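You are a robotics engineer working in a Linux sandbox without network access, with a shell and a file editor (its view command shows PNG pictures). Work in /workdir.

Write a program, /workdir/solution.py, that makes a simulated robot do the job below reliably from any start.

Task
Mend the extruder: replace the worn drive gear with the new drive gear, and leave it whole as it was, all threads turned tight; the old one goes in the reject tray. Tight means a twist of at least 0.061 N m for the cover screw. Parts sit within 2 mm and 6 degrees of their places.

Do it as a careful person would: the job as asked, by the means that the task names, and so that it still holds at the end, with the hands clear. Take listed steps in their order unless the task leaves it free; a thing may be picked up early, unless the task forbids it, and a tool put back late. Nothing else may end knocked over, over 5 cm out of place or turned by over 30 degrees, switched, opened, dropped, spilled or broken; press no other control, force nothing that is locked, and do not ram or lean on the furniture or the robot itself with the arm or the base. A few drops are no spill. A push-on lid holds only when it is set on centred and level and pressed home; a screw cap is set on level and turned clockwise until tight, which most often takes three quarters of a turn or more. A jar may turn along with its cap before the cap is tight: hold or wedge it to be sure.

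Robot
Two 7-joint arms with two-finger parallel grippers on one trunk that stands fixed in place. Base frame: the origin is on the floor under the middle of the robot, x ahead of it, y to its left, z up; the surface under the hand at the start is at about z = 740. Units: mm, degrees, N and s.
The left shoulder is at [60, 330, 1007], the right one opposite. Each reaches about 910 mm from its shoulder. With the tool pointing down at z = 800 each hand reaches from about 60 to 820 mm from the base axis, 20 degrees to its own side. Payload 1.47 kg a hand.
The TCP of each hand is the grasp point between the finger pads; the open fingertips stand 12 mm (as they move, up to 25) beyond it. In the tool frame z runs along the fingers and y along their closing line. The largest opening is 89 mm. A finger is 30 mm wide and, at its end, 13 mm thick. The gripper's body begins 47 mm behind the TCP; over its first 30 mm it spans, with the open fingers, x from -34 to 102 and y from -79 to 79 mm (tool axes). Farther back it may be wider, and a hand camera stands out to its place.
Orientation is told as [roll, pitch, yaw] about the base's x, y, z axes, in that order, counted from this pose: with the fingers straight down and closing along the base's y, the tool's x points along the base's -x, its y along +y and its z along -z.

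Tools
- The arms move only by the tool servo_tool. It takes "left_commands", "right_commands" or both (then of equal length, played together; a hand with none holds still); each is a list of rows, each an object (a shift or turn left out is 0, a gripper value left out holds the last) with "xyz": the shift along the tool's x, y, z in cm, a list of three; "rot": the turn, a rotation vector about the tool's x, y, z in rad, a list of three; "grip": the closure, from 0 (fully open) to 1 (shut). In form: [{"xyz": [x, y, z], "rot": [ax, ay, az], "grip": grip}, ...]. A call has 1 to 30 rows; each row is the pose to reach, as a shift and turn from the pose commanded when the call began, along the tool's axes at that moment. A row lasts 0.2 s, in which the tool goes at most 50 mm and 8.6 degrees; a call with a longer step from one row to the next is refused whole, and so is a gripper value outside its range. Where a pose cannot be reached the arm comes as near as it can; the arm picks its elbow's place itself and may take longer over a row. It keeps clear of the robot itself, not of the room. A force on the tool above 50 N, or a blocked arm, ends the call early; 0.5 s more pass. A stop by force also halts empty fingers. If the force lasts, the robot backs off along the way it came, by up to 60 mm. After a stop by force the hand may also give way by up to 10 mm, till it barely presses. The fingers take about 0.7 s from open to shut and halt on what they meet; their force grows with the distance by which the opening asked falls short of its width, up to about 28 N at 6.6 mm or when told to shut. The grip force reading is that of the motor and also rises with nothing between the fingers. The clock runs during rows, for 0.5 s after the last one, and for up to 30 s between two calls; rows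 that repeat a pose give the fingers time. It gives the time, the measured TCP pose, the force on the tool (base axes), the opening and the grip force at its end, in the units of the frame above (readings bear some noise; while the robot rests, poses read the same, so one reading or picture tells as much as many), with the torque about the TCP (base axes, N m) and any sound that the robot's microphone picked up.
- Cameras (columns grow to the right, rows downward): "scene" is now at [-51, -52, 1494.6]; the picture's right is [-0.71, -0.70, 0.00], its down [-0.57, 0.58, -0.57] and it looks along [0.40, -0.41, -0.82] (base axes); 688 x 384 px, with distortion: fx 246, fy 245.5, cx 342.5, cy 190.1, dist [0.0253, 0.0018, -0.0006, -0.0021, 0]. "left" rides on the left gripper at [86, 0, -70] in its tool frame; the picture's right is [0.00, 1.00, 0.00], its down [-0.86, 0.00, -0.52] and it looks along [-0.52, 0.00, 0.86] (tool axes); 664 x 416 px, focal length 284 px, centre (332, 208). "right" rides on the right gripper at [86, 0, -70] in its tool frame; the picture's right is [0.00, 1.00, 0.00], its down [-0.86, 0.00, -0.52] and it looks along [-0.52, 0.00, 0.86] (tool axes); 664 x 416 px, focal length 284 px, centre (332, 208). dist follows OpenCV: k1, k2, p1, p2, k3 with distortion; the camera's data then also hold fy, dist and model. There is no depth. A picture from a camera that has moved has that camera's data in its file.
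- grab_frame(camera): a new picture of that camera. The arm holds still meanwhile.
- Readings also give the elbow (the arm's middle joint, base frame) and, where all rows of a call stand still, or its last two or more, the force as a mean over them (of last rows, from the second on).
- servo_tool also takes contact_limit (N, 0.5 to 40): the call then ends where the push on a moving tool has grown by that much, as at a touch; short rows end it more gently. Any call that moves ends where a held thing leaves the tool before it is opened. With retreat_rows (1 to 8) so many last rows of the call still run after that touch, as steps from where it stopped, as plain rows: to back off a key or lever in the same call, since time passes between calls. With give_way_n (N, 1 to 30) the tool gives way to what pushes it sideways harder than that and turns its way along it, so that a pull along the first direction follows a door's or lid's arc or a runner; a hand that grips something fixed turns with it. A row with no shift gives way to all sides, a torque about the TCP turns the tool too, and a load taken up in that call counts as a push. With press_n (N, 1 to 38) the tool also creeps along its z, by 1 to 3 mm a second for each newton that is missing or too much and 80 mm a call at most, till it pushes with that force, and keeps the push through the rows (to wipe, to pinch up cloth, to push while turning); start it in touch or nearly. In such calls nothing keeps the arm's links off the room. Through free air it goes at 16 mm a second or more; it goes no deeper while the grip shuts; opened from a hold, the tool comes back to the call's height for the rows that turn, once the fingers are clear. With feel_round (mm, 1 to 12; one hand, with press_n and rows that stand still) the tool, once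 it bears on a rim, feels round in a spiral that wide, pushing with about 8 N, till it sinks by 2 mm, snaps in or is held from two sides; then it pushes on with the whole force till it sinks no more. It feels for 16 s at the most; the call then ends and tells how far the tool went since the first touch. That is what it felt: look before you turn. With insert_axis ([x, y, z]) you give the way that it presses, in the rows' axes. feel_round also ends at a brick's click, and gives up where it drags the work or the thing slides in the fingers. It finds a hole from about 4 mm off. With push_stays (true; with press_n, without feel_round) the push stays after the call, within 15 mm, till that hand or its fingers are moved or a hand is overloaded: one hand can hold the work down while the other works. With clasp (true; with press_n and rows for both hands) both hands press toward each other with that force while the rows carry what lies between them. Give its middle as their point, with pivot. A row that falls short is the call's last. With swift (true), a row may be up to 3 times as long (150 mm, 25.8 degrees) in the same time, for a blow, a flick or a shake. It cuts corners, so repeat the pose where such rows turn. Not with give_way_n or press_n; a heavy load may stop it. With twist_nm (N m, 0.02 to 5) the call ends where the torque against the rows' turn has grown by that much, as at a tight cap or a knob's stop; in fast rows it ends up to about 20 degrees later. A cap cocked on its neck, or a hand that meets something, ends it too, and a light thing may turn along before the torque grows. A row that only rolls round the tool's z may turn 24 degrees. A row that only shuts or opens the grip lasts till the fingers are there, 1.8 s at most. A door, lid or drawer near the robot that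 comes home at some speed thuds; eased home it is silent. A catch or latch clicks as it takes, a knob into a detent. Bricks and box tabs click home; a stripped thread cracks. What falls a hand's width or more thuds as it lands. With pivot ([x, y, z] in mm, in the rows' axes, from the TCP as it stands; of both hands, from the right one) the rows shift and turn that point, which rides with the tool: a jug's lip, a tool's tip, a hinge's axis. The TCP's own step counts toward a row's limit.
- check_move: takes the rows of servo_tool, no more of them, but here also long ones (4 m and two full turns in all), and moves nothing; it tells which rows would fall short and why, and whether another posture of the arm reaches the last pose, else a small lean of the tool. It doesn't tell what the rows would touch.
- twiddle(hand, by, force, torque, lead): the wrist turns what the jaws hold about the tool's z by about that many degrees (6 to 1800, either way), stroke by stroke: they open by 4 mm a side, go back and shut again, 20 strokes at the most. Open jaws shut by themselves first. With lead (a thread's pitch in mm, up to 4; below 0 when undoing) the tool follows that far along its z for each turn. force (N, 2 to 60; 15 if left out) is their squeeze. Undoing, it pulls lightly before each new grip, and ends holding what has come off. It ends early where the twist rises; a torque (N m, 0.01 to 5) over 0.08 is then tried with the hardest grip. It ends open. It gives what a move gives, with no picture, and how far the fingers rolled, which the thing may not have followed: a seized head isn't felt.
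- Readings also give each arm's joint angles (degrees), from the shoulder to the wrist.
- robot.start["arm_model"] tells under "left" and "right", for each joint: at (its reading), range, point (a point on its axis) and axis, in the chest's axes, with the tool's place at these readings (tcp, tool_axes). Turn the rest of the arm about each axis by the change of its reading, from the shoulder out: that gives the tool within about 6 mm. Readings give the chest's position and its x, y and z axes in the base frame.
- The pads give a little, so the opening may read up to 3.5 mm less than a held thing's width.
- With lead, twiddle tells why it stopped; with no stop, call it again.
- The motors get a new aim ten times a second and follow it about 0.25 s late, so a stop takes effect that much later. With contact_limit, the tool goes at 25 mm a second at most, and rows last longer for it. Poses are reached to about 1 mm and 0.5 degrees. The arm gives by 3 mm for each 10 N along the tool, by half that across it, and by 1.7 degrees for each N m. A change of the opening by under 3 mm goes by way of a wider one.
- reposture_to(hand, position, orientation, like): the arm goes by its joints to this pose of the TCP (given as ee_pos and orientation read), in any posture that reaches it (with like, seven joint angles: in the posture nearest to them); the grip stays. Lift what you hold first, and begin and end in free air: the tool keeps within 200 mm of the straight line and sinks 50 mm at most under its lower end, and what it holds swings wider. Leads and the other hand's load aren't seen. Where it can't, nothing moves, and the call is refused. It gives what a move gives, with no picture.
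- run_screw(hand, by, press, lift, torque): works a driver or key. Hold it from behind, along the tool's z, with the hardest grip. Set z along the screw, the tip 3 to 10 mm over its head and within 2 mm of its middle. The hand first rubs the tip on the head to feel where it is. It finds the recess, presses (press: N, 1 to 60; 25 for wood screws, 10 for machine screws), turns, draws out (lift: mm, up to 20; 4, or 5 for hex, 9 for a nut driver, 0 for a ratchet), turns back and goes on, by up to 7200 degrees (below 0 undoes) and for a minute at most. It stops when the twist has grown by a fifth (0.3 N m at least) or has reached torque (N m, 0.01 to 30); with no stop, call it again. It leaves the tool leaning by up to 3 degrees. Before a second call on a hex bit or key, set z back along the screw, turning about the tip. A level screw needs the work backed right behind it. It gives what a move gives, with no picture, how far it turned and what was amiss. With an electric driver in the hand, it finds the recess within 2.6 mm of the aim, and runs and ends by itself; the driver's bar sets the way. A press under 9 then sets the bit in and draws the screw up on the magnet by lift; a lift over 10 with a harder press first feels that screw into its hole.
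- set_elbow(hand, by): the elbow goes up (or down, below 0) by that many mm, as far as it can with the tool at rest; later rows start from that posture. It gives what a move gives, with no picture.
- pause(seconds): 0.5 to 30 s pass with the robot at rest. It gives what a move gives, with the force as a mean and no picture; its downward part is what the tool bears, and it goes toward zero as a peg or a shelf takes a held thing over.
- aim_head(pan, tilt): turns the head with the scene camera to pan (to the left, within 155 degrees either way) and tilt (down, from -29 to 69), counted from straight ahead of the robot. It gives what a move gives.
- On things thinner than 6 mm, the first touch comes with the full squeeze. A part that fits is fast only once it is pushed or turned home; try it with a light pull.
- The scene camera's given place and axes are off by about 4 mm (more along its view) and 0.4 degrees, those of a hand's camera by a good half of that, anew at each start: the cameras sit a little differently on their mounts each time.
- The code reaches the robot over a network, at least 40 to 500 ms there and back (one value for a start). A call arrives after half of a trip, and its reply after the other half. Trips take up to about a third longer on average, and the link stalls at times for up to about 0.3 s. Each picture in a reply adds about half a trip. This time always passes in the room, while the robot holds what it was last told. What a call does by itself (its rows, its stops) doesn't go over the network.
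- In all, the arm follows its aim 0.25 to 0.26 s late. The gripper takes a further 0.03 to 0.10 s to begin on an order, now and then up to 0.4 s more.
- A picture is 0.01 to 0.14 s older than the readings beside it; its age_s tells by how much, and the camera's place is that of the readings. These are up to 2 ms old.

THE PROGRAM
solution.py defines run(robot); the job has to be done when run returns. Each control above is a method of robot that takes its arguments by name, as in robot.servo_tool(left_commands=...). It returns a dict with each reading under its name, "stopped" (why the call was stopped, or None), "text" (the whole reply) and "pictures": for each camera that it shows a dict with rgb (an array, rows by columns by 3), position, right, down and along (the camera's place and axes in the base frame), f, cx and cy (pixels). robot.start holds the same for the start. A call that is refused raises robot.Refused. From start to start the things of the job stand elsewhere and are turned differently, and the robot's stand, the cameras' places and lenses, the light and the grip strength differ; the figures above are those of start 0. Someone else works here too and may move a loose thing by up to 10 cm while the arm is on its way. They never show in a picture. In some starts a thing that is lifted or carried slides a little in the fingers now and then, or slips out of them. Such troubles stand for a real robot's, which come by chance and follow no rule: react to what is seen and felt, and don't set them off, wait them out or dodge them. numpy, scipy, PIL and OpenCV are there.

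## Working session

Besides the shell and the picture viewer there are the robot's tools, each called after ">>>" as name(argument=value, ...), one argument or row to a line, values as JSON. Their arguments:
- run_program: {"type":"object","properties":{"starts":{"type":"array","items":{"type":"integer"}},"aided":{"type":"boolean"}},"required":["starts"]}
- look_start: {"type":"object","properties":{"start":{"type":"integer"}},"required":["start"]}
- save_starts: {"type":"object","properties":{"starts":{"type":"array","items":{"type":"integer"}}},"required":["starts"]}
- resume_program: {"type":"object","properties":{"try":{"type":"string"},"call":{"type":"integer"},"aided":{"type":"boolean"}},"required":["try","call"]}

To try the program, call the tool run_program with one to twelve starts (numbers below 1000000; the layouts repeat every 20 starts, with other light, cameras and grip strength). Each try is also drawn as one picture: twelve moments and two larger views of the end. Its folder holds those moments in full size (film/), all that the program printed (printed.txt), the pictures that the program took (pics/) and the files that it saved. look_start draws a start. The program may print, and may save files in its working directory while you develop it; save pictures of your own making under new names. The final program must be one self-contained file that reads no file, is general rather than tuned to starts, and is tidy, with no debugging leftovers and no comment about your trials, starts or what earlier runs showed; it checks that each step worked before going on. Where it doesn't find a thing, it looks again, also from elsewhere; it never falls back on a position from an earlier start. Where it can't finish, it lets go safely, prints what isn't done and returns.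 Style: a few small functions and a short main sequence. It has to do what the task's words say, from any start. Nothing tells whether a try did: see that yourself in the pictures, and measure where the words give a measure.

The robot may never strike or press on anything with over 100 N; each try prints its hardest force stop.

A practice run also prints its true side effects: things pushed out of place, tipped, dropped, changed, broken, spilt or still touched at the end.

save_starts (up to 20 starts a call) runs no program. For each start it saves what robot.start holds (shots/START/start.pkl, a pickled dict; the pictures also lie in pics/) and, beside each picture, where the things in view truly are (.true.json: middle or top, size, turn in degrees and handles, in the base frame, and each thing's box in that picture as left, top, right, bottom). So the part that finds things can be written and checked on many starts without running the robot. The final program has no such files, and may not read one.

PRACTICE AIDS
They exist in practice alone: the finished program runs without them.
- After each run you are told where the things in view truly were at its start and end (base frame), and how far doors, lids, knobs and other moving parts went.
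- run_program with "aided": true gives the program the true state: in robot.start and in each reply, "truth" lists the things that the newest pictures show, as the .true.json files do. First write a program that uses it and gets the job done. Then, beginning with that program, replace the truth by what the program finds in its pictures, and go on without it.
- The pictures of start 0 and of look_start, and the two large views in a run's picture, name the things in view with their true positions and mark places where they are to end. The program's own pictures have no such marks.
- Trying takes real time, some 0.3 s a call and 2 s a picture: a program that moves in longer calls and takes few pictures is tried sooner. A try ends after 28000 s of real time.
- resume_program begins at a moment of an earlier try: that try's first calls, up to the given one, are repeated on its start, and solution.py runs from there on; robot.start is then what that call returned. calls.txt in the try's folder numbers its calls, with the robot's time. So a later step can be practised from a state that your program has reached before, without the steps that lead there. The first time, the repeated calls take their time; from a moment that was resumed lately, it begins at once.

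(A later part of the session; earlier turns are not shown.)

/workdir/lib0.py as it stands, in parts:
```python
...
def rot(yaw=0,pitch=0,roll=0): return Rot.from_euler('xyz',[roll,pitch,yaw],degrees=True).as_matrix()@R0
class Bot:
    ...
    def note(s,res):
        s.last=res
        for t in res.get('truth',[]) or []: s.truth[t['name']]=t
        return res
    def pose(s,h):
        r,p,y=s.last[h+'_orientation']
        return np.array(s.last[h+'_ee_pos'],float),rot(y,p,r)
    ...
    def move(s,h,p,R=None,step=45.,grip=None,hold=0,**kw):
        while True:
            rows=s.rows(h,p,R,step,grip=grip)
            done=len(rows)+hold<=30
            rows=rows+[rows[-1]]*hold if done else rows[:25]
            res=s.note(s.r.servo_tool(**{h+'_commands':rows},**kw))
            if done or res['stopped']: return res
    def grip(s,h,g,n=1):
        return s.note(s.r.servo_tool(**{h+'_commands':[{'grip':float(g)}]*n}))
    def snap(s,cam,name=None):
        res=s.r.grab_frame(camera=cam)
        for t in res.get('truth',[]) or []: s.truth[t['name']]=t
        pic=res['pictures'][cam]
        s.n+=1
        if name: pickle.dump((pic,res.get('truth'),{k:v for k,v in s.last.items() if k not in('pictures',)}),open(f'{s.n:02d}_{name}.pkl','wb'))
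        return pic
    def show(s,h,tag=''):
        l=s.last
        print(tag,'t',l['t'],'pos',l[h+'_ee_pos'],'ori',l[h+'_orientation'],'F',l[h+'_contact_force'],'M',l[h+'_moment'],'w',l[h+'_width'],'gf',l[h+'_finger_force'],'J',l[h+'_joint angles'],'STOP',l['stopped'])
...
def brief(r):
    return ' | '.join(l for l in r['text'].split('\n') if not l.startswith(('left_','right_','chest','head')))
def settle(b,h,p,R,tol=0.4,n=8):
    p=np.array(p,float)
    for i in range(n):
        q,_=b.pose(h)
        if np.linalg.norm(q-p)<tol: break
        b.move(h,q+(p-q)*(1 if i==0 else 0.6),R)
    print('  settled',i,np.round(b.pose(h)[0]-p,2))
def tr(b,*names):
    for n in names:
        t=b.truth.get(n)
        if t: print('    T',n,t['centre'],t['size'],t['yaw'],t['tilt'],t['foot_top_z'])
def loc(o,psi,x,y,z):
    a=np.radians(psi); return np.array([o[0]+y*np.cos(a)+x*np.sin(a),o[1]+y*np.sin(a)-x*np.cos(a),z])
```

```bash
cd /workdir && cat fit0.py fit1.py tab.py mont.py; python tab.py; ls runs* tries* 2>/dev/null
```

```text
import numpy as np, cv2, pickle, glob
from scipy.optimize import least_squares
from scipy.spatial.transform import Rotation as Rot
from geo import *
from lib0 import rot
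def seg(a,b,n):
    a,b=np.array(a,float),np.array(b,float); s=((np.arange(n)+1)/(n+1))[:,None]
    return np.hstack([a+s*(b-a),np.tile((b-a)/np.linalg.norm(b-a),(n,1))])
def rect(x0,x1,y0,y1,z,n):
    c=[(x0,y0,z),(x1,y0,z),(x1,y1,z),(x0,y1,z)]
    return np.vstack([seg(c[i],c[(i+1)%4],n[i%2]) for i in range(4)])
def ring(x,y,z,r,n):
    a=np.arange(n)*2*np.pi/n
    return np.c_[x+r*np.cos(a),y+r*np.sin(a),a*0+z,-np.sin(a),np.cos(a),a*0]
def hidden(P,eye,boxes):
    d=eye-P; out=np.zeros(len(P),bool)
    d=np.where(np.abs(d)<1e-9,1e-9,d)
    for b in boxes:
        lo,hi=np.array(b[0::2],float),np.array(b[1::2],float)
        inside=np.all((P>lo-.6)&(P<hi+.6),1)
        m=np.where(inside,-.3,1.5)[:,None]
        t0,t1=(lo-m-P)/d,(hi+m-P)/d
        a,bb=np.minimum(t0,t1).max(1),np.maximum(t0,t1).min(1)
        out|=(a<bb)&(bb>0)&(a<1)
    return out
def corr(c,m):
    B=np.array([c['right'],c['down'],c['along']]).T
    B2=B@Rot.from_rotvec(np.radians(m[3:6])).as_matrix()
    d=dict(c); d['position']=c['position']+B@m[:3]; d['right'],d['down'],d['along']=B2.T
    if len(m)>6: d['f']=c['f']*(1+m[6]/100)
    return d
def place(E,pose):
    R=Rot.from_euler('z',pose[3],degrees=True).as_matrix()
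    return E[:,:3]@R.T+pose[:3],E[:,3:]@R.T,R
def match(c,P,T,reach):
    uv=proj(c,P); t=proj(c,P+.1*T)-uv; t/=np.linalg.norm(t,axis=1)[:,None]; n=np.c_[-t[:,1],t[:,0]]
    s=np.arange(-reach-1,reach+1.01,.25)
    prof=0
    for k in(-1,0,1):
        q=(uv[:,None]+s[None,:,None]*n[:,None]+k*.7*t[:,None]).astype(np.float32)
        prof=prof+cv2.remap(c['img'],q[...,0],q[...,1],cv2.INTER_CUBIC)/3
    g=np.linalg.norm(prof[:,4:]-prof[:,:-4],axis=2); s=s[2:-2]
    pk=np.zeros_like(g); pk[:,1:-1]=(g[:,1:-1]>=g[:,2:])&(g[:,1:-1]>g[:,:-2])
    sc=pk*g*np.exp(-.5*(s/reach)**2)
    i=np.clip(sc.argmax(1),1,len(s)-2); r=np.arange(len(P))
    a,b,cc=g[r,i-1],g[r,i],g[r,i+1]
    off=s[i]+.25*np.clip(.5*(a-cc)/np.minimum(a-2*b+cc,-1e-6),-.5,.5)
    ok=(sc.max(1)>4)&(uv[:,0]>4)&(uv[:,0]<660)&(uv[:,1]>4)&(uv[:,1]<412)
    return uv+off[:,None]*n,n,ok
D0=dict(px=60,py=50,pz=8,bx=21,b0=13,b1=29,bz=72,l0=-26,l1=-18.5,lx0=-21,lx1=38,lz=71.5,hy=21,hr=2.4,gz=71,gr=8,gy=0,gx=0)
def model(D):
    E=np.vstack([rect(-D['px'],D['px'],-D['py'],D['py'],D['pz'],(30,25)),rect(-D['bx'],D['bx'],D['b0'],D['b1'],D['bz'],(20,8)),
      rect(D['lx0'],D['lx1'],D['l0'],D['l1'],D['lz'],(28,4)),ring(0,D['hy'],D['bz'],D['hr'],10),ring(D['gx'],D['gy'],D['gz'],D['gr'],24)])
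    boxes=[(-25,25,-21,21,9,48),(-21,21,-26,29,48,56),(-21,21,13,29,56,72),(-21,38,-26,-18.5,56,71.5),(-16.5,-12.5,19,23,73,77),(12.5,16.5,19,23,73,77)]
    return E,boxes
if __name__=='__main__':
  for mode in('cam','tcp'):
    cs=[]
    for f in sorted(glob.glob('runs/007_start2/*open.pkl')):
        c,t,d=pickle.load(open(f,'rb')); c['img']=c['rgb'].astype(np.float32)
        if mode=='tcp':
            r,p,y=d['right_orientation']; R=rot(y,p,r)
            c['position']=np.array(d['right_ee_pos'])+R@[85.7,0,-70]; c['along']=R@[-.5175,0,.8557]; c['right']=R@[0,1,0]; c['down']=np.cross(c['along'],c['right'])
        cs.append(c)
    keys=list(D0); x=np.r_[437,26,748,-64,np.zeros(6),[D0[k] for k in keys]]; x0=x.copy()
    for it,reach in enumerate((8,6,4,3,2,2,2)):
        D=dict(zip(keys,x[10:])); E,boxes=model(D); M=[]
        for c in cs:
            cc=corr(c,x[4:10]); P,T,R=place(E,x[:4]); q,n,ok=match(cc,P,T,reach)
            ok&=~hidden(E[:,:3],R.T@(cc['position']-x[:3]),boxes); M.append((q,n,ok))
        def res(x):
            E,_=model(dict(zip(keys,x[10:]))); P,T,R=place(E,x[:4])
            o=[((proj(corr(c,x[4:10]),P)-q)*n).sum(1)[ok] for c,(q,n,ok) in zip(cs,M)]
            w=np.full(len(keys),3 if it<3 else .05); w[keys.index('bz')]=100
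            return np.concatenate(o+[(x[10:]-x0[10:])*w,x[4:7]*.1,x[7:10]*1])
        s=least_squares(res,x,loss='cauchy',f_scale=reach/4); x=s.x
    r=s.fun[:-len(keys)-6]
    print(mode,np.round(x[:10],2),'n',len(r),'med',np.median(abs(r)),'rms',np.sqrt(np.mean(r**2)))
    print({k:round(float(v),2) for k,v in zip(keys,x[10:])})
    E,_=model(dict(zip(keys,x[10:])))
    for c,(q,n,ok) in zip(cs,M):
        cc=corr(c,x[4:10])
        f=lambda p:((proj(cc,place(E,np.r_[p[0],p[1],x[2],p[2]])[0])-q)*n).sum(1)[ok]
        s=least_squares(f,x[[0,1,3]],loss='cauchy',f_scale=.5); print('   single',np.round(s.x-x[[0,1,3]],2),round(np.median(abs(s.fun)),2))
    ims=[]
    for c,(q,n,ok) in zip(cs,M):
        im=cv2.resize(c['rgb'],None,fx=2,fy=2,interpolation=cv2.INTER_CUBIC)
        for p in proj(corr(c,x[4:10]),place(E,x[:4])[0])[ok]: cv2.circle(im,(int(round(p[0]*2+.5)),int(round(p[1]*2+.5))),1,(0,255,0),-1)
        ims.append(im[60:700,350:990])
    tile(ims[:6],3,f'v/{mode}.png')
from fit0 import *
import sys
np.set_printoptions(suppress=True,linewidth=200)
def projd(c,P,m):
    c=corr(c,m[:7]); d=P-c['position']; z=d@c['along']; x=(d@c['right'])/z; y=(d@c['down'])/z
    k=1+m[7]/100*(x*x+y*y)
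    return np.c_[c['cx']+m[8]+c['f']*x*k,c['cy']+m[9]+c['f']*y*k]
def model(D,eye):
    E=[rect(-D['bx'],D['bx'],D['b0'],D['b1'],D['bz'],(20,8)),
      rect(D['lx0'],D['lx1'],D['l0'],D['l1'],D['lz'],(28,4)),ring(0,D['hy'],D['bz'],D['hr'],10),ring(D['gx'],D['gy'],D['gz'],D['gr'],24)]
    px,py,pz=D['px'],D['py'],D['pz']
    for a,b,vis in(((-px,-py),(px,-py),eye[1]<-50),((-px,py),(px,py),eye[1]>50),((-px,-py),(-px,py),eye[0]<-60),((px,-py),(px,py),eye[0]>60)):
        z=0 if vis else pz
        E.append(seg((*a,z),(*b,z),25))
    boxes=[(-25,25,-21,21,9,48),(-21,21,-26,29,48,56),(-21,21,13,29,56,72),(-21,38,-26,-18.5,56,71.5),(-16.5,-12.5,19,23,73,77),(12.5,16.5,19,23,73,77)]
    return np.vstack(E),boxes
D0.update(b1=29.3)
for mode in('cam','tcp'):
  for lens in (0,1):
    cs=[]
    for f in sorted(glob.glob('runs/007_start2/*open.pkl')):
        c,t,d=pickle.load(open(f,'rb')); c['img']=c['rgb'].astype(np.float32)
        if mode=='tcp':
            r,p,y=d['right_orientation']; R=rot(y,p,r)
            c['position']=np.array(d['right_ee_pos'])+R@[85.7,0,-70]; c['along']=R@[-.5175,0,.8557]; c['right']=R@[0,1,0]; c['down']=np.cross(c['along'],c['right'])
        cs.append(c)
    keys=list(D0); x=np.r_[437.4,26,748,-64,-1.4,1.9,-1,np.zeros(7),[D0[k] for k in keys]]; x0=x.copy()
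    eyes=[place(np.zeros((1,6)),x[:4])[2].T@(c['position']-x[:3]) for c in cs]
    for it,reach in enumerate((4,3,3,2,2,2,1.5)):
        D=dict(zip(keys,x[14:])); M=[]
        for c,e in zip(cs,eyes):
            E,boxes=model(D,e)
            cc=corr(c,x[4:11]); P,T,R=place(E,x[:4]); q,n,ok=match(cc,P,T,reach)
            ok&=~hidden(E[:,:3],e,boxes); M.append((q,n,ok))
        def res(x):
            D=dict(zip(keys,x[14:]))
            o=[((projd(c,place(model(D,e)[0],x[:4])[0],x[4:14])-q)*n).sum(1)[ok] for c,e,(q,n,ok) in zip(cs,eyes,M)]
            return np.concatenate(o)
        w=np.full(len(keys),3 if it<2 else .05)
        for k in('bz','px','py'): w[keys.index(k)]=100
        wl=np.array([.1,.1,100,100]) if lens else np.full(4,100)
        def f(x):
            r=res(x); sc=reach/4
            return np.r_[np.sign(r)*sc*np.sqrt(np.log1p((r/sc)**2)),(x[14:]-x0[14:])*w,x[4:7]*.1,x[7:10]*1,x[10:14]*wl]
        x=least_squares(f,x,max_nfev=15).x
    r=res(x)
    print(mode,lens,np.round(x[:14],2),'n',len(r),'med',np.median(abs(r)),'rms',np.sqrt(np.mean(r**2)))
    print({k:round(float(v),2) for k,v in zip(keys,x[14:])})
    for c,e,(q,n,ok) in zip(cs,eyes,M):
        E,_=model(dict(zip(keys,x[14:])),e)
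        f=lambda p:((projd(c,place(E,np.r_[p[0],p[1],x[2],p[2]])[0],x[4:14])-q)*n).sum(1)[ok]
        s=least_squares(f,x[[0,1,3]],loss='cauchy',f_scale=.5); print('   single',np.round(s.x-x[[0,1,3]],2),round(np.median(abs(s.fun)),2))
import json,glob,pickle,numpy as np
for s in range(20):
    T={}
    for f in glob.glob(f'shots/{s}/pics/*.true.json'):
        for t in json.load(open(f))['things']: T[t['name']]=t
    d=pickle.load(open(f'shots/{s}/start.pkl','rb'))
    print('---',s,d['left_ee_pos'],d['right_ee_pos'],d['head pan, tilt'],d['chest position'], d['left_orientation'],d['right_orientation'])
    for n,t in T.items():
        print('   ',n,t.get('centre',t.get('top')),t['size'],t['yaw'],t.get('tilt'),t.get('foot_top_z'), {k:v for k,v in t.items() if k not in('name','centre','top','size','yaw','tilt','foot_top_z','box')})
import sys,cv2,numpy as np
# usage: mont.py out cols scale files...
out=sys.argv[1]; cols=int(sys.argv[2]); sc=float(sys.argv[3])
ims=[cv2.imread(f) for f in sys.argv[4:]]
ims=[cv2.resize(i,None,fx=sc,fy=sc,interpolation=cv2.INTER_CUBIC if sc>1 else cv2.INTER_AREA) for i in ims]
h=max(i.shape[0] for i in ims); w=max(i.shape[1] for i in ims)
rows=(len(ims)+cols-1)//cols
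M=np.zeros((rows*h,cols*w,3),np.uint8)
for k,i in enumerate(ims):
    r,c=divmod(k,cols); M[r*h:r*h+i.shape[0],c*w:c*w+i.shape[1]]=i
    cv2.putText(M,sys.argv[4+k][-28:],(c*w+3,r*h+12),0,0.4,(0,255,255),1)
cv2.imwrite(out,M)
--- 0 [513.5, 2.0, 1026.8] [452.6, -453.5, 1009.2] [-45.6, 55.0] [0.2, -0.1, 1007.0] [0.0, 0.0, 0.0] [0.0, 0.0, 0.0]
    extruder [323.0, -150.0, 786.0] [120.0, 100.0, 77.0] -37.0 0 [748.0, 825.0] {}
    extruder cover [324.0, -148.0, 824.0] [42.0, 55.0, 9.0] -37.0 0 [820.0, 829.0] {}
    new drive gear [447.0, -142.0, 755.0] [16.0, 16.0, 15.0] -79.0 0 [748.0, 763.0] {}
    reject [464.0, -318.0, 752.0] [84.0, 64.0] -91.0 None None {}
    hex screwdriver [324.0, -306.0, 809.0] [27.0, 23.0, 118.0] -91.0 0 [750.0, 868.0] {}
    reject tray [464.0, -318.0, 759.0] [90.0, 70.0, 22.0] -91.0 0 [748.0, 770.0] {}
    extruder leaflet [713.0, -151.0, 873.0] [420.0, 193.0, 265.0] -99.0 0 [740.0, 1005.0] {}
    extruder kit board [388.0, -117.0, 770.0] [700.0, 320.0, 60.0] -91.0 0 [740.0, 800.0] {}
--- 1 [384.1, 258.2, 1104.2] [378.2, -102.2, 1076.7] [-6.2, 57.1] [-0.2, 0.0, 1007.1] [0.0, 0.0, 0.0] [0.0, 0.0, 0.0]
    extruder [448.0, 126.0, 786.0] [120.0, 100.0, 77.0] -104.0 0 [748.0, 825.0] {}
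    extruder cover [449.0, 125.0, 824.0] [42.0, 55.0, 9.0] -104.0 0 [820.0, 829.0] {}
    new drive gear [371.0, 27.0, 755.0] [16.0, 16.0, 15.0] 11.0 0 [748.0, 763.0] {}
    cover screw [468.0, 121.0, 823.0] [8.0, 8.0, 21.0] -104.0 0 [813.0, 834.0] {}
    reject [512.0, -108.0, 752.0] [84.0, 64.0] -90.0 None None {}
    hex screwdriver [372.0, -98.0, 809.0] [27.0, 23.0, 118.0] -90.0 0 [750.0, 868.0] {}
    reject tray [512.0, -108.0, 759.0] [90.0, 70.0, 22.0] -90.0 0 [748.0, 770.0] {}
    extruder kit board [432.0, 92.0, 770.0] [700.0, 320.0, 60.0] -90.0 0 [740.0, 800.0] {}
--- 2 [350.4, 174.7, 1107.0] [439.1, -145.6, 1040.5] [4.8, 59.6] [0.2, -0.0, 1007.1] [0.0, 0.0, 0.0] [0.0, 0.0, 0.0]
    extruder [437.0, 26.0, 786.0] [120.0, 100.0, 77.0] -64.0 0 [748.0, 825.0] {}
    extruder cover [439.0, 26.0, 824.0] [42.0, 55.0, 9.0] -64.0 0 [820.0, 829.0] {}
    new drive gear [253.0, 117.0, 755.0] [16.0, 16.0, 15.0] 148.0 0 [748.0, 763.0] {}
    cover screw [456.0, 35.0, 823.0] [8.0, 8.0, 21.0] -64.0 0 [813.0, 834.0] {}
    reject [465.0, -171.0, 752.0] [84.0, 64.0] -91.0 None None {}
    hex screwdriver [325.0, -159.0, 809.0] [27.0, 23.0, 118.0] -91.0 0 [750.0, 868.0] {}
    reject tray [465.0, -171.0, 759.0] [90.0, 70.0, 22.0] -91.0 0 [748.0, 770.0] {}
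    extruder kit board [387.0, 30.0, 770.0] [700.0, 320.0, 60.0] -91.0 0 [740.0, 800.0] {}
    extruder leaflet [679.0, 24.0, 873.0] [420.0, 193.0, 265.0] -90.0 0 [740.0, 1005.0] {}
--- 3 [460.7, 44.5, 1029.6] [542.5, -353.1, 1020.4] [-11.2, 56.7] [0.1, 0.0, 1006.8] [0.0, 0.0, 0.0] [0.0, -0.1, 0.1]
    extruder [468.0, -54.0, 786.0] [120.0, 100.0, 77.0] -106.0 0 [748.0, 825.0] {}
    extruder cover [469.0, -55.0, 824.0] [42.0, 55.0, 9.0] -106.0 0 [820.0, 829.0] {}
    new drive gear [340.0, -147.0, 755.0] [16.0, 16.0, 15.0] 67.0 0 [748.0, 763.0] {}
    cover screw [488.0, -60.0, 823.0] [8.0, 8.0, 21.0] -106.0 0 [813.0, 834.0] {}
    reject [507.0, -295.0, 752.0] [84.0, 64.0] -90.0 None None {}
    hex screwdriver [367.0, -285.0, 809.0] [27.0, 23.0, 118.0] -90.0 0 [750.0, 868.0] {}
    reject tray [507.0, -295.0, 759.0] [90.0, 70.0, 22.0] -90.0 0 [748.0, 770.0] {}
    extruder kit board [427.0, -95.0, 770.0] [700.0, 320.0, 60.0] -90.0 0 [740.0, 800.0] {}
    extruder leaflet [737.0, -25.0, 873.0] [420.0, 193.0, 265.0] -97.0 0 [740.0, 1005.0] {}
--- 4 [401.5, 230.1, 1061.6] [449.2, -111.2, 1019.3] [-4.3, 58.2] [-0.1, 0.0, 1007.2] [0.0, 0.0, 0.0] [0.0, 0.0, 0.0]
    extruder [462.0, 119.0, 786.0] [120.0, 100.0, 77.0] -133.0 0 [748.0, 825.0] {}
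    extruder cover [463.0, 118.0, 824.0] [42.0, 55.0, 9.0] -133.0 0 [820.0, 829.0] {}
    new drive gear [337.0, 152.0, 755.0] [16.0, 16.0, 15.0] -93.0 0 [748.0, 763.0] {}
    cover screw [477.0, 104.0, 823.0] [8.0, 8.0, 21.0] -133.0 0 [813.0, 834.0] {}
    reject [473.0, -112.0, 752.0] [84.0, 64.0] -93.0 None None {}
    hex screwdriver [333.0, -96.0, 809.0] [27.0, 23.0, 118.0] -93.0 0 [750.0, 868.0] {}
    reject tray [473.0, -112.0, 759.0] [90.0, 70.0, 22.0] -93.0 0 [748.0, 770.0] {}
    extruder kit board [402.0, 91.0, 770.0] [700.0, 320.0, 60.0] -93.0 0 [740.0, 800.0] {}
    extruder leaflet [730.0, 111.0, 873.0] [420.0, 193.0, 265.0] -88.0 0 [740.0, 1005.0] {}
--- 5 [381.0, 90.0, 1079.7] [371.3, -276.1, 1072.5] [-11.7, 56.4] [0.2, 0.0, 1006.9] [0.0, 0.0, 0.0] [0.0, 0.0, 0.0]
    extruder [415.0, -64.0, 786.0] [120.0, 100.0, 77.0] -77.0 0 [748.0, 825.0] {}
    extruder cover [417.0, -64.0, 824.0] [42.0, 55.0, 9.0] -77.0 0 [820.0, 829.0] {}
    new drive gear [322.0, -78.0, 755.0] [16.0, 16.0, 15.0] -111.0 0 [748.0, 763.0] {}
    cover screw [436.0, -59.0, 823.0] [8.0, 8.0, 21.0] -77.0 0 [813.0, 834.0] {}
    reject [522.0, -232.0, 752.0] [84.0, 64.0] -89.0 None None {}
    hex screwdriver [382.0, -224.0, 809.0] [27.0, 23.0, 118.0] -89.0 0 [750.0, 868.0] {}
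    reject tray [522.0, -232.0, 759.0] [90.0, 70.0, 22.0] -89.0 0 [748.0, 770.0] {}
    extruder kit board [440.0, -33.0, 770.0] [700.0, 320.0, 60.0] -89.0 0 [740.0, 800.0] {}
--- 6 [490.6, 307.1, 1004.1] [441.9, -137.5, 1009.3] [-1.3, 57.9] [0.2, 0.2, 1007.0] [0.0, 0.0, 0.1] [0.0, 0.0, 0.0]
    extruder [461.0, 42.0, 787.0] [120.0, 100.0, 77.0] -94.0 1 [748.0, 827.0] {}
    extruder cover [462.0, 42.0, 825.0] [42.0, 55.0, 9.0] -94.0 1 [821.0, 830.0] {}
    new drive gear [339.0, 104.0, 755.0] [16.0, 16.0, 15.0] -58.0 0 [748.0, 763.0] {}
    cover screw [482.0, 40.0, 824.0] [8.0, 8.0, 21.0] -94.0 1 [814.0, 835.0] {}
    reject [469.0, -83.0, 752.0] [84.0, 64.0] 1.0 None None {}
    hex screwdriver [373.0, -257.0, 809.0] [27.0, 23.0, 118.0] -92.0 0 [750.0, 868.0] {}
    reject tray [469.0, -83.0, 759.0] [90.0, 70.0, 22.0] 1.0 0 [748.0, 770.0] {}
    extruder kit board [438.0, -69.0, 770.0] [700.0, 320.0, 60.0] -92.0 0 [740.0, 800.0] {}
    extruder leaflet [785.0, -86.0, 873.0] [420.0, 193.0, 265.0] -77.0 0 [740.0, 1005.0] {}
--- 7 [441.3, 474.0, 1096.7] [462.6, 7.4, 1034.4] [16.6, 59.7] [-0.0, 0.1, 1007.0] [0.0, -0.1, 0.0] [0.0, 0.0, 0.0]
    extruder [327.0, 82.0, 786.0] [120.0, 100.0, 77.0] -94.0 0 [748.0, 825.0] {}
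    extruder cover [328.0, 82.0, 824.0] [42.0, 55.0, 9.0] -94.0 0 [820.0, 829.0] {}
    new drive gear [306.0, 369.0, 755.0] [16.0, 16.0, 15.0] 15.0 0 [748.0, 763.0] {}
    reject [455.0, 199.0, 752.0] [84.0, 64.0] 74.0 None None {}
    hex screwdriver [335.0, -21.0, 809.0] [27.0, 23.0, 118.0] -91.0 0 [750.0, 868.0] {}
    extruder kit board [399.0, 168.0, 770.0] [700.0, 320.0, 60.0] -91.0 0 [740.0, 800.0] {}
    reject tray [455.0, 199.0, 759.0] [90.0, 70.0, 22.0] 74.0 0 [748.0, 770.0] {}
    extruder leaflet [717.0, 169.0, 873.0] [420.0, 193.0, 265.0] -99.0 0 [740.0, 1005.0] {}
--- 8 [384.1, 258.2, 1110.9] [455.8, -80.3, 1011.0] [10.4, 52.4] [0.0, 0.1, 1006.9] [0.0, 0.0, 0.0] [0.0, 0.0, 0.0]
    extruder [601.0, 94.0, 786.0] [120.0, 100.0, 77.0] -111.0 0 [748.0, 825.0] {}
    extruder cover [602.0, 94.0, 824.0] [42.0, 55.0, 9.0] -111.0 0 [820.0, 829.0] {}
    new drive gear [385.0, 208.0, 755.0] [16.0, 16.0, 15.0] -126.0 0 [748.0, 763.0] {}
    reject [457.0, -19.0, 752.0] [84.0, 64.0] 155.0 None None {}
    hex screwdriver [482.0, -147.0, 809.0] [27.0, 23.0, 118.0] -90.0 0 [750.0, 868.0] {}
    reject tray [457.0, -19.0, 759.0] [90.0, 70.0, 22.0] 155.0 0 [748.0, 770.0] {}
    extruder kit board [543.0, 43.0, 770.0] [700.0, 320.0, 60.0] -90.0 0 [740.0, 800.0] {}
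--- 9 [476.4, 336.0, 1028.0] [432.2, -165.5, 1001.6] [6.5, 51.0] [0.0, -0.1, 1007.1] [0.0, 0.0, 0.1] [0.0, 0.0, 0.0]
    extruder [536.0, 47.0, 786.0] [120.0, 100.0, 77.0] -72.0 0 [748.0, 825.0] {}
    extruder cover [537.0, 48.0, 824.0] [42.0, 55.0, 9.0] -72.0 0 [820.0, 829.0] {}
    new drive gear [464.0, 336.0, 755.0] [16.0, 16.0, 15.0] -10.0 0 [748.0, 763.0] {}
    cover screw [556.0, 54.0, 823.0] [8.0, 8.0, 21.0] -72.0 0 [813.0, 834.0] {}
    reject [640.0, -109.0, 752.0] [84.0, 64.0] -90.0 None None {}
    hex screwdriver [500.0, -99.0, 809.0] [27.0, 23.0, 118.0] -90.0 0 [750.0, 868.0] {}
    reject tray [640.0, -109.0, 759.0] [90.0, 70.0, 22.0] -90.0 0 [748.0, 770.0] {}
    extruder kit board [560.0, 91.0, 770.0] [700.0, 320.0, 60.0] -90.0 0 [740.0, 800.0] {}
--- 10 [403.3, 227.0, 1100.1] [389.1, -43.6, 1084.9] [11.1, 52.8] [-0.1, -0.1, 1007.1] [0.0, 0.0, 0.0] [0.0, 0.0, 0.0]
    extruder [490.0, 153.0, 786.0] [120.0, 100.0, 77.0] -94.0 0 [748.0, 825.0] {}
    extruder cover [491.0, 153.0, 824.0] [42.0, 55.0, 9.0] -94.0 0 [820.0, 829.0] {}
    new drive gear [503.0, 63.0, 755.0] [16.0, 16.0, 15.0] 83.0 0 [748.0, 763.0] {}
    cover screw [511.0, 151.0, 823.0] [8.0, 8.0, 21.0] -94.0 0 [813.0, 834.0] {}
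    reject [540.0, -89.0, 752.0] [84.0, 64.0] -90.0 None None {}
    hex screwdriver [400.0, -80.0, 809.0] [27.0, 23.0, 118.0] -90.0 0 [750.0, 868.0] {}
    reject tray [540.0, -89.0, 759.0] [90.0, 70.0, 22.0] -90.0 0 [748.0, 770.0] {}
    extruder kit board [458.0, 111.0, 770.0] [700.0, 320.0, 60.0] -90.0 0 [740.0, 800.0] {}
--- 11 [357.6, 159.7, 1102.2] [589.2, -287.0, 1004.9] [-24.2, 49.5] [-0.1, 0.2, 1007.1] [0.0, 0.0, 0.0] [0.0, 0.0, 0.0]
    extruder [503.0, 29.0, 786.0] [120.0, 100.0, 77.0] -39.0 0 [748.0, 825.0] {}
    extruder cover [504.0, 31.0, 824.0] [42.0, 55.0, 9.0] -39.0 0 [820.0, 829.0] {}
    new drive gear [400.0, 52.0, 755.0] [16.0, 16.0, 15.0] 56.0 0 [748.0, 763.0] {}
    cover screw [516.0, 46.0, 823.0] [8.0, 8.0, 21.0] -39.0 0 [813.0, 834.0] {}
    reject [533.0, -180.0, 752.0] [84.0, 64.0] -91.0 None None {}
    reject tray [533.0, -180.0, 759.0] [90.0, 70.0, 22.0] -91.0 0 [748.0, 770.0] {}
    hex screwdriver [393.0, -168.0, 809.0] [27.0, 23.0, 118.0] -91.0 0 [750.0, 868.0] {}
    extruder kit board [456.0, 21.0, 770.0] [700.0, 320.0, 60.0] -91.0 0 [740.0, 800.0] {}
    extruder leaflet [769.0, 69.0, 873.0] [420.0, 193.0, 265.0] -95.0 0 [740.0, 1005.0] {}
--- 12 [367.4, 281.5, 1081.9] [383.6, -78.5, 1098.5] [12.6, 54.8] [-0.1, -0.0, 1007.0] [0.0, 0.0, 0.0] [0.0, 0.0, 0.0]
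    extruder [468.0, 54.0, 786.0] [120.0, 100.0, 77.0] -97.0 0 [748.0, 825.0] {}
    extruder cover [469.0, 53.0, 824.0] [42.0, 55.0, 9.0] -97.0 0 [820.0, 829.0] {}
    new drive gear [522.0, 368.0, 755.0] [16.0, 16.0, 15.0] 154.0 0 [748.0, 763.0] {}
    cover screw [489.0, 51.0, 823.0] [8.0, 8.0, 21.0] -97.0 0 [813.0, 834.0] {}
    reject [586.0, -72.0, 752.0] [84.0, 64.0] -91.0 None None {}
    hex screwdriver [446.0, -59.0, 809.0] [27.0, 23.0, 118.0] -91.0 0 [750.0, 868.0] {}
    extruder kit board [510.0, 130.0, 770.0] [700.0, 320.0, 60.0] -91.0 0 [740.0, 800.0] {}
    reject tray [586.0, -72.0, 759.0] [90.0, 70.0, 22.0] -91.0 0 [748.0, 770.0] {}
--- 13 [412.1, 420.2, 1045.9] [559.4, -33.4, 1020.3] [11.2, 52.7] [0.1, 0.1, 1007.0] [0.0, 0.0, 0.0] [0.0, 0.0, 0.0]
    extruder [519.0, 207.0, 786.0] [120.0, 100.0, 77.0] -101.0 0 [748.0, 825.0] {}
    extruder cover [521.0, 207.0, 824.0] [42.0, 55.0, 9.0] -101.0 0 [820.0, 829.0] {}
    new drive gear [382.0, 348.0, 755.0] [16.0, 16.0, 15.0] -143.0 0 [748.0, 763.0] {}
    cover screw [540.0, 203.0, 823.0] [8.0, 8.0, 21.0] -101.0 0 [813.0, 834.0] {}
    reject [569.0, -68.0, 752.0] [84.0, 64.0] -92.0 None None {}
    hex screwdriver [429.0, -54.0, 809.0] [27.0, 23.0, 118.0] -92.0 0 [750.0, 868.0] {}
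    reject tray [569.0, -68.0, 759.0] [90.0, 70.0, 22.0] -92.0 0 [748.0, 770.0] {}
    extruder leaflet [799.0, -23.0, 873.0] [420.0, 193.0, 265.0] -93.0 0 [740.0, 1005.0] {}
    extruder kit board [494.0, 134.0, 770.0] [700.0, 320.0, 60.0] -92.0 0 [740.0, 800.0] {}
--- 14 [433.1, 163.4, 1038.4] [385.9, -255.0, 1103.3] [10.1, 63.9] [0.1, 0.1, 1007.2] [0.0, 0.0, 0.0] [0.0, 0.0, 0.1]
    extruder [428.0, -61.0, 786.0] [120.0, 100.0, 77.0] -78.0 0 [748.0, 825.0] {}
    extruder cover [430.0, -61.0, 824.0] [42.0, 55.0, 9.0] -78.0 0 [820.0, 829.0] {}
    new drive gear [326.0, 115.0, 755.0] [16.0, 16.0, 15.0] 67.0 0 [748.0, 763.0] {}
    cover screw [449.0, -57.0, 823.0] [8.0, 8.0, 21.0] -78.0 0 [813.0, 834.0] {}
    reject [269.0, -127.0, 752.0] [84.0, 64.0] 24.0 None None {}
    hex screwdriver [329.0, -299.0, 809.0] [27.0, 23.0, 118.0] -89.0 0 [750.0, 868.0] {}
    extruder kit board [385.0, -108.0, 770.0] [700.0, 320.0, 60.0] -89.0 0 [740.0, 800.0] {}
    reject tray [269.0, -127.0, 759.0] [90.0, 70.0, 22.0] 24.0 0 [748.0, 770.0] {}
    extruder leaflet [733.0, -169.0, 873.0] [420.0, 193.0, 265.0] -84.0 0 [740.0, 1005.0] {}
--- 15 [398.7, 235.2, 1035.1] [428.5, -175.3, 1052.1] [4.9, 57.5] [-0.2, 0.2, 1006.9] [0.0, 0.0, 0.0] [0.0, -0.1, 0.0]
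    extruder [467.0, 70.0, 786.0] [120.0, 100.0, 77.0] -65.0 0 [748.0, 825.0] {}
    extruder cover [468.0, 70.0, 824.0] [42.0, 55.0, 9.0] -65.0 0 [820.0, 829.0] {}
    new drive gear [462.0, -67.0, 755.0] [16.0, 16.0, 15.0] 133.0 0 [748.0, 763.0] {}
    cover screw [486.0, 79.0, 823.0] [8.0, 8.0, 21.0] -65.0 0 [813.0, 834.0] {}
    reject [380.0, -77.0, 752.0] [84.0, 64.0] -125.0 None None {}
    hex screwdriver [382.0, -212.0, 809.0] [27.0, 23.0, 118.0] -89.0 0 [750.0, 868.0] {}
    reject tray [380.0, -77.0, 759.0] [90.0, 70.0, 22.0] -125.0 0 [748.0, 770.0] {}
    extruder kit board [438.0, -21.0, 770.0] [700.0, 320.0, 60.0] -89.0 0 [740.0, 800.0] {}
    extruder leaflet [777.0, -48.0, 873.0] [420.0, 193.0, 265.0] -98.0 0 [740.0, 1005.0] {}
--- 16 [374.6, 113.9, 1097.7] [406.4, -221.2, 1081.1] [0.7, 53.5] [-0.0, -0.1, 1007.1] [0.0, 0.0, 0.0] [0.0, 0.0, 0.0]
    extruder [548.0, -15.0, 786.0] [120.0, 100.0, 77.0] -139.0 0 [748.0, 825.0] {}
    extruder cover [549.0, -16.0, 824.0] [42.0, 55.0, 9.0] -139.0 0 [820.0, 829.0] {}
    new drive gear [409.0, 66.0, 755.0] [16.0, 16.0, 15.0] -66.0 0 [748.0, 763.0] {}
    cover screw [562.0, -31.0, 823.0] [8.0, 8.0, 21.0] -139.0 0 [813.0, 834.0] {}
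    reject [442.0, -199.0, 752.0] [84.0, 64.0] -83.0 None None {}
    hex screwdriver [430.0, -291.0, 809.0] [27.0, 23.0, 118.0] -92.0 0 [750.0, 868.0] {}
    reject tray [442.0, -199.0, 759.0] [90.0, 70.0, 22.0] -83.0 0 [748.0, 770.0] {}
    extruder kit board [497.0, -103.0, 770.0] [700.0, 320.0, 60.0] -92.0 0 [740.0, 800.0] {}
--- 17 [369.0, 279.2, 1076.7] [488.4, -50.1, 1027.8] [9.8, 56.6] [-0.1, -0.2, 1007.0] [0.0, 0.0, 0.0] [0.0, 0.0, 0.0]
    extruder [466.0, 107.0, 786.0] [120.0, 100.0, 77.0] -76.0 0 [748.0, 825.0] {}
    extruder cover [467.0, 107.0, 824.0] [42.0, 55.0, 9.0] -76.0 0 [820.0, 829.0] {}
    new drive gear [446.0, 259.0, 755.0] [16.0, 16.0, 15.0] -109.0 0 [748.0, 763.0] {}
    cover screw [486.0, 112.0, 823.0] [8.0, 8.0, 21.0] -76.0 0 [813.0, 834.0] {}
    reject [401.0, -42.0, 752.0] [84.0, 64.0] 78.0 None None {}
    hex screwdriver [372.0, -158.0, 809.0] [27.0, 23.0, 118.0] -91.0 0 [750.0, 868.0] {}
    reject tray [401.0, -42.0, 759.0] [90.0, 70.0, 22.0] 78.0 0 [748.0, 770.0] {}
    extruder kit board [434.0, 31.0, 770.0] [700.0, 320.0, 60.0] -91.0 0 [740.0, 800.0] {}
    extruder leaflet [757.0, -165.0, 873.0] [420.0, 193.0, 265.0] -84.0 0 [740.0, 1005.0] {}
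--- 18 [403.9, 226.1, 1070.7] [374.6, -114.0, 1067.3] [11.2, 57.5] [0.0, 0.0, 1007.1] [0.0, 0.0, 0.0] [0.0, 0.0, 0.0]
    extruder [435.0, 62.0, 786.0] [120.0, 100.0, 77.0] -84.0 0 [748.0, 825.0] {}
    extruder cover [437.0, 62.0, 824.0] [42.0, 55.0, 9.0] -84.0 0 [820.0, 829.0] {}
    new drive gear [414.0, 166.0, 755.0] [16.0, 16.0, 15.0] -91.0 0 [748.0, 763.0] {}
    cover screw [456.0, 64.0, 823.0] [8.0, 8.0, 21.0] -84.0 0 [813.0, 834.0] {}
    reject [539.0, -144.0, 752.0] [84.0, 64.0] -87.0 None None {}
    hex screwdriver [398.0, -141.0, 809.0] [27.0, 23.0, 118.0] -87.0 0 [750.0, 868.0] {}
    reject tray [539.0, -144.0, 759.0] [90.0, 70.0, 22.0] -87.0 0 [748.0, 770.0] {}
    extruder kit board [448.0, 52.0, 770.0] [700.0, 320.0, 60.0] -87.0 0 [740.0, 800.0] {}
    extruder leaflet [758.0, 138.0, 873.0] [420.0, 193.0, 265.0] -94.0 0 [740.0, 1005.0] {}
--- 19 [413.7, 394.0, 1020.6] [462.3, -21.0, 1005.0] [19.1, 56.5] [0.0, 0.1, 1006.9] [0.1, -0.1, 0.0] [0.0, 0.0, 0.0]
    extruder [508.0, 144.0, 786.0] [120.0, 100.0, 77.0] -129.0 0 [748.0, 825.0] {}
    extruder cover [509.0, 143.0, 824.0] [42.0, 55.0, 9.0] -129.0 0 [820.0, 829.0] {}
    new drive gear [344.0, 225.0, 755.0] [16.0, 16.0, 15.0] -176.0 0 [748.0, 763.0] {}
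    cover screw [524.0, 130.0, 823.0] [8.0, 8.0, 21.0] -129.0 0 [813.0, 834.0] {}
    reject [346.0, 93.0, 752.0] [84.0, 64.0] 141.0 None None {}
    hex screwdriver [378.0, -124.0, 809.0] [27.0, 23.0, 118.0] -92.0 0 [750.0, 868.0] {}
    extruder kit board [446.0, 64.0, 770.0] [700.0, 320.0, 60.0] -92.0 0 [740.0, 800.0] {}
    reject tray [346.0, 93.0, 759.0] [90.0, 70.0, 22.0] 141.0 0 [748.0, 770.0] {}
    extruder leaflet [769.0, 125.0, 873.0] [420.0, 193.0, 265.0] -101.0 0 [740.0, 1005.0] {}
runs:
002_start1
003_start2
004_start2
005_start2
006_start2
007_start2
008_start2
009_start2
010_start2
011_start2
```

View /workdir/start0/pics/000_scene.png

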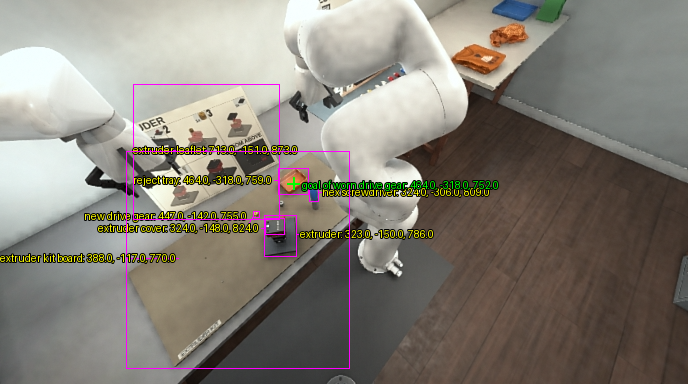

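```bash
cd /workdir && ls runs/011_start2 runs/011_start2/pics | head -80; tail -5 runs/011_start2/calls.txt; cat runs/011_start2/printed.txt | tail -30; cat ex5.py ex6.py | head -80
```

```text
runs/011_start2:
01_gear.pkl
02_gear.pkl
03_gear.pkl
04_held.pkl
05_held.pkl
06_in.pkl
calls.txt
film
film.png
pics
printed.txt
solution.py

runs/011_start2/pics:
223_right.json
223_right.png
228_right.json
228_right.png
239_right.json
239_right.png
241_right.json
241_right.png
243_right.json
243_right.png
246_right.json
246_right.png
300_right.json
300_right.png
262 504.6 s servo_tool
263 505.7 s servo_tool
264 506.7 s servo_tool
265 512.1 s servo_tool
266 512.5 s grab_frame
  settled 7 [ 0.7 -0.6  0.6]
shut t 438.4 pos [286.8, 38.4, 784.0] ori [-0.1, 30.4, -90.2] F [-0.1, -0.1, 0.1] M [-0.02, 0.0, 0.0] w 16.2 gf 25.8 J [-4.4, 20.5, 66.1, 145.7, 80.7, -2.3, -115.2] STOP None
    T new drive gear [286.0, 43.0, 850.0] [16.0, 16.0, 15.0] 145.0 1 [843.0, 858.0]
 t 440.5 pos [286.4, 39.3, 879.4] ori [0.1, 29.8, -90.0] F [-0.5, -0.1, 0.0] M [0.02, -0.01, 0.0] w 16.2 gf 25.7 J [-4.8, -17.9, 60.0, 148.2, 69.2, 33.2, -90.3] STOP None
    T new drive gear [437.0, 28.0, 832.0] [16.0, 16.0, 15.0] -100.0 0 [824.0, 839.0]
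 t 445.9 pos [440.4, 29.1, 860.0] ori [0.1, 29.9, 25.8] F [-0.3, 1.7, -0.2] M [-0.01, -0.03, 0.0] w 16.2 gf 25.2 J [11.4, 50.3, 45.2, 74.0, -20.0, 95.6, -149.8] STOP None
  settled 6 [-0.19  0.21 -0.2 ]
probe 3 0 at [ 3.500e-01 -3.040e+00 -8.529e+02] True [-0.3, 0.0, 0.6]
  settled 7 [-0.24 -0.14 -0.7 ]
probe 1.5 0 at [-1.500e-01 -1.700e-01 -8.519e+02] True [-0.5, 1.2, 0.9]
  settled 3 [-0.03 -0.09  0.2 ]
probe 1 0 at [ 2.10e-01 -2.20e-01 -8.48e+02] False [0.4, 2.3, 1.1]
  settled 3 [-0.04  0.06  0.  ]
probe 0 1.5 at [-1.080e+00  3.800e-01 -8.524e+02] True [0.0, -0.4, -0.4]
  settled 4 [0.06 0.26 0.3 ]
probe 0 -1.5 at [ 1.030e+00  6.100e-01 -8.528e+02] True [-0.3, 0.3, 0.1]
  settled 4 [-0.29  0.11  0.  ]
probe 0 0 at [ 4.800e-01 -3.200e-01 -8.473e+02] False [-1.0, 2.4, -0.6]
  settled 7 [ 0.5  -0.19 -0.2 ]
t: 512.1 | right joints allow a turn about the tool's z of: [350.0, -40.0] | the right tool went since the first touch: [-3.1, 0.6, -12.8] | heard: snap | stopped in row 5 (right hand): it sank and bears again, or is held from two sides; the commanded pose is now the measured one
felt t 512.1 pos [439.9, 27.4, 840.1] ori [-0.3, 29.4, 25.4] F [1.7, 0.6, 0.5] M [0.03, 0.0, 0.0] w 16.2 gf 26.0 J [11.0, 50.7, 44.4, 76.6, -20.6, 92.2, -149.5] STOP stopped in row 5 (right hand): it sank and bears again, or is held from two sides; the commanded pose is now the measured one
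dict_keys(['stopped', 'text', 't', 'left_ee_pos', 'left_orientation', 'left_contact_force', 'left_mean force', 'left_moment', 'left_width', 'left_finger_force', 'left_joint angles', 'left_elbow', 'right_ee_pos', 'right_orientation', 'right_contact_force', 'right_mean force', 'right_moment', 'right_width', 'right_finger_force', 'right_joint angles', 'right_elbow', "right joints allow a turn about the tool's z of", 'the right tool went since the first touch', 'chest position', 'chest axes', 'head pan, tilt', 'heard', 'stopped in row 5 (right hand)', 'truth', 'pictures'])
    T new drive gear [437.0, 26.0, 812.0] [16.0, 16.0, 15.0] -101.0 0 [804.0, 819.0]
    T extruder [437.0, 26.0, 786.0] [120.0, 100.0, 77.0] -64.0 0 [748.0, 825.0]
def tr(b,*names):
    for n in names:
        t=b.truth.get(n)
        if t: print('    T',n,t['centre'],t['size'],t['yaw'],t['tilt'],t['foot_top_z'])
def run(robot):
    b=Bot(robot); h='right'
    b.note(robot.pause(seconds=0.5))
    p,R=b.pose(h)
    b.move(h,p-[0,0,4],R,step=0.5,contact_limit=2); b.show(h,'down')
    b.grip(h,0.8); b.snap(h,'rel'); tr(b,'cover screw','extruder cover')
    b.move(h,p+[0,0,25],R)
    R=rot(26)
    b.move(h,[438.5,26.5,890],R,grip=0.35); b.snap(h,'over')
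    b.move(h,[438.5,26.5,855],R); settle(b,h,[438.5,26.5,845.5],R)
    b.grip(h,1); b.show(h,'shut'); b.snap(h,'cov')
    p,R=b.pose(h)
    for i in range(1,5):
        b.move(h,p+[0,0,3*i],R,step=1); b.show(h,'lift')
    b.move(h,p+[0,0,40],R,step=5); b.show(h,'lift');b.snap(h,'covup'); tr(b,'cover screw','extruder cover','extruder','worn drive gear')
    b.move(h,[310,0,885],rot(0))
    b.move(h,[310,0,790],rot(0));b.snap(h,'covdown');
    b.move(h,[310,0,765],rot(0),step=1,contact_limit=4); b.show(h,'set');b.snap(h,'covdown');tr(b,'cover screw','extruder cover')
    b.grip(h,0.35); b.move(h,[310,0,810],rot(0));b.snap(h,'covdown');tr(b,'cover screw','extruder cover')
    b.move(h,[310,0,890],rot(0),grip=0)
    for y,pt in ((26,0),(-19,0),(-64,0),(-64,25),(-110,0),(-154,0),(-154,25)):
        R=rot(y,pt); b.move(h,np.array([437,26,815])-R@[0,0,40],R); b.snap(h,'open')
    b.move(h,[437,26,900],rot(-60))
    print(b.truth)
def run(robot):
    b=Bot(robot); h='right'
    b.note(robot.pause(seconds=0.5))
    rng=np.random.default_rng(0)
    R=rot(26,28); p=np.array([437,26,815])-R@[0,0,50]
    b.move(h,p+[0,0,20],R); b.move(h,p,R)
    for i in range(12):
        Rn=Rot.from_rotvec(rng.normal(0,0.008,3)).as_matrix()@R
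        b.move(h,p+rng.normal(0,1,3),Rn,hold=1); b.snap(h,'jig'); b.show(h)
    print('repeat')
    for i in range(8):
        d=R.T@[0,0,1.0]
        lat=R.T@[0.03*(i>=3),0.03*(i>=5),0] if i in(3,5) else np.zeros(3)
        if i==5: lat=R.T@[0,0.03,0]
        rows=[{'xyz':list(lat+d*k)} for k in (0.5,1,1,0.75,0.5,0.25,0)]
        b.note(robot.servo_tool(right_commands=rows)); b.show(h); b.snap(h,'rep')
    print('small steps')
    for i in range(16):
        b.note(robot.servo_tool(right_commands=[{'xyz':list(R.T@[0.02 if i<8 else -0.02,0,0])}])); b.show(h)
```

```bash
cd /workdir && cat > ex9.py <<'EOF'
def run(robot):
    b=Bot(robot); h='right'
    b.note(robot.pause(seconds=0.5))
    o=(437.4,26.05); psi=25.7
    p,R=b.pose(h)
    b.grip(h,0.72); b.show(h,'open'); b.snap(h,'rel')
    b.move(h,p+[0,0,20],R,step=4); b.show(h,'up'); b.snap(h,'rel')
    b.move(h,p+[0,0,70],R,grip=0.3); b.snap(h,'rel'); tr(b,'new drive gear','extruder')
    R=rot(0,30); b.move(h,[311,-2,900],R); b.move(h,[311,-2,850],R); b.snap(h,'cov'); tr(b,'extruder cover','cover screw')
    c=b.truth['extruder cover']; C=np.array(c['centre'][:2]); ph=c['yaw']+90
    R=rot(ph)
    b.move(h,[*C,830],R); b.snap(h,'cov'); b.move(h,[*C,785],R); settle(b,h,[*C,774],R); b.snap(h,'cov')
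    b.grip(h,1); b.show(h,'shut'); b.snap(h,'cov')
    b.move(h,[*C,790],R,step=4); b.move(h,[*C,890],R); b.snap(h,'held'); tr(b,'extruder cover','cover screw')
    R=rot(psi)
    b.move(h,loc(o,psi,0,1.5,890),R); b.move(h,loc(o,psi,0,1.5,865),R); settle(b,h,loc(o,psi,0,1.5,860),R); b.snap(h,'held'); tr(b,'extruder cover','cover screw')
    r=b.move(h,loc(o,psi,0,1.5,843),R,step=1,contact_limit=3); b.show(h,'touch'); print(brief(r)); b.snap(h,'on'); tr(b,'extruder cover','cover screw')
EOF
cat lib0.py ex9.py > solution.py
```

```text
(no output)
```

>>> resume_program(
  try="011_start2",
  call=266,
  aided=true,
)

```text
start 2: the program ran to its end; ended at 555 s after 36 calls; force stops 0; side effects: ex cover is still touched; picture: runs/012_start2/film.png
truly, at the start (base frame, mm): extruder middle [437.0, 26.0, 786.0], turned -64.0 degrees; extruder cover middle [439.0, 26.0, 824.0], turned -64.0 degrees; new drive gear middle [253.0, 117.0, 755.0], turned 148.0 degrees; cover screw middle [456.0, 35.0, 823.0], turned -64.0 degrees; reject top [465.0, -171.0, 752.0], turned -91.0 degrees; hex screwdriver middle [325.0, -159.0, 809.0], turned -91.0 degrees; reject tray middle [465.0, -171.0, 759.0], turned -91.0 degrees; extruder kit board middle [387.0, 30.0, 770.0], turned -91.0 degrees; extruder leaflet middle [679.0, 24.0, 873.0], turned -90.0 degrees
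truly, at the end (base frame, mm): extruder middle [437.0, 26.0, 786.0], turned -64.0 degrees; extruder cover middle [440.0, 27.0, 829.0], turned -64.0 degrees; new drive gear middle [437.0, 26.0, 813.0], turned -106.0 degrees; cover screw middle [457.0, 35.0, 830.0], turned 58.0 degrees; worn drive gear middle [463.0, -172.0, 759.0], turned -90.0 degrees; reject top [465.0, -171.0, 752.0], turned -91.0 degrees; extruder kit board middle [387.0, 30.0, 770.0], turned -91.0 degrees; hex screwdriver middle [325.0, -159.0, 809.0], turned -91.0 degrees; reject tray middle [465.0, -171.0, 759.0], turned -91.0 degrees; extruder leaflet middle [679.0, 24.0, 873.0], turned -90.0 degrees
open t 515.5 pos [441.4, 27.6, 846.8] ori [0.6, 29.5, 25.5] F [0.2, 0.7, 0.0] M [0.01, 0.0, -0.03] w 25.0 gf 0.1 J [10.7, 50.5, 44.7, 76.0, -19.9, 92.8, -150.0] STOP None
up t 518.2 pos [441.5, 26.6, 865.9] ori [0.7, 29.5, 25.6] F [0.0, -0.4, 0.5] M [0.01, 0.02, 0.02] w 25.0 gf 0.0 J [10.6, 49.1, 45.3, 74.9, -19.2, 95.0, -150.0] STOP None
    T new drive gear [437.0, 26.0, 813.0] [16.0, 16.0, 15.0] -106.0 0 [806.0, 821.0]
    T extruder [437.0, 26.0, 786.0] [120.0, 100.0, 77.0] -64.0 0 [748.0, 825.0]
    T extruder cover [311.0, -2.0, 752.0] [42.0, 55.0, 9.0] -90.0 0 [748.0, 757.0]
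    T cover screw [330.0, -1.0, 758.0] [8.0, 8.0, 21.0] 33.0 0 [748.0, 769.0]
  settled 7 [-0.5  1.  -0.7]
shut t 538.4 pos [310.9, -1.3, 773.5] ori [0.0, 0.2, 0.2] F [-0.3, -0.2, -0.2] M [-0.01, -0.01, -0.05] w 42.3 gf 26.3 J [2.7, 16.7, 47.7, 139.9, -24.0, 31.1, -110.1] STOP None
    T extruder cover [310.0, 1.0, 867.0] [42.0, 55.0, 9.0] -90.0 1 [862.0, 872.0]
    T cover screw [331.0, 0.0, 867.0] [8.0, 8.0, 21.0] 32.0 1 [856.0, 877.0]
  settled 4 [0.05 0.1  0.1 ]
    T extruder cover [439.0, 27.0, 839.0] [42.0, 55.0, 9.0] -64.0 0 [835.0, 844.0]
    T cover screw [457.0, 36.0, 838.0] [8.0, 8.0, 21.0] 58.0 0 [828.0, 849.0]
touch t 554.2 pos [439.8, 26.6, 849.7] ori [-0.1, 0.3, 25.4] F [-0.9, -0.3, -0.3] M [-0.04, 0.01, 0.0] w 42.3 gf 25.6 J [-1.4, 26.2, 48.9, 113.2, -25.1, 52.0, -144.9] STOP stopped in row 13 (right hand): the force on the tool changed by as much as was asked; the commanded pose now lies on the row's line, as far along as the tool got
t: 554.2 | right joints allow a turn about the tool's z of: [340.0, -50.0] | stopped in row 13 (right hand): the force on the tool changed by as much as was asked; the commanded pose now lies on the row's line, as far along as the tool got
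    T extruder cover [440.0, 27.0, 829.0] [42.0, 55.0, 9.0] -64.0 0 [825.0, 834.0]
    T cover screw [457.0, 35.0, 830.0] [8.0, 8.0, 21.0] 58.0 4 [819.0, 841.0]
```

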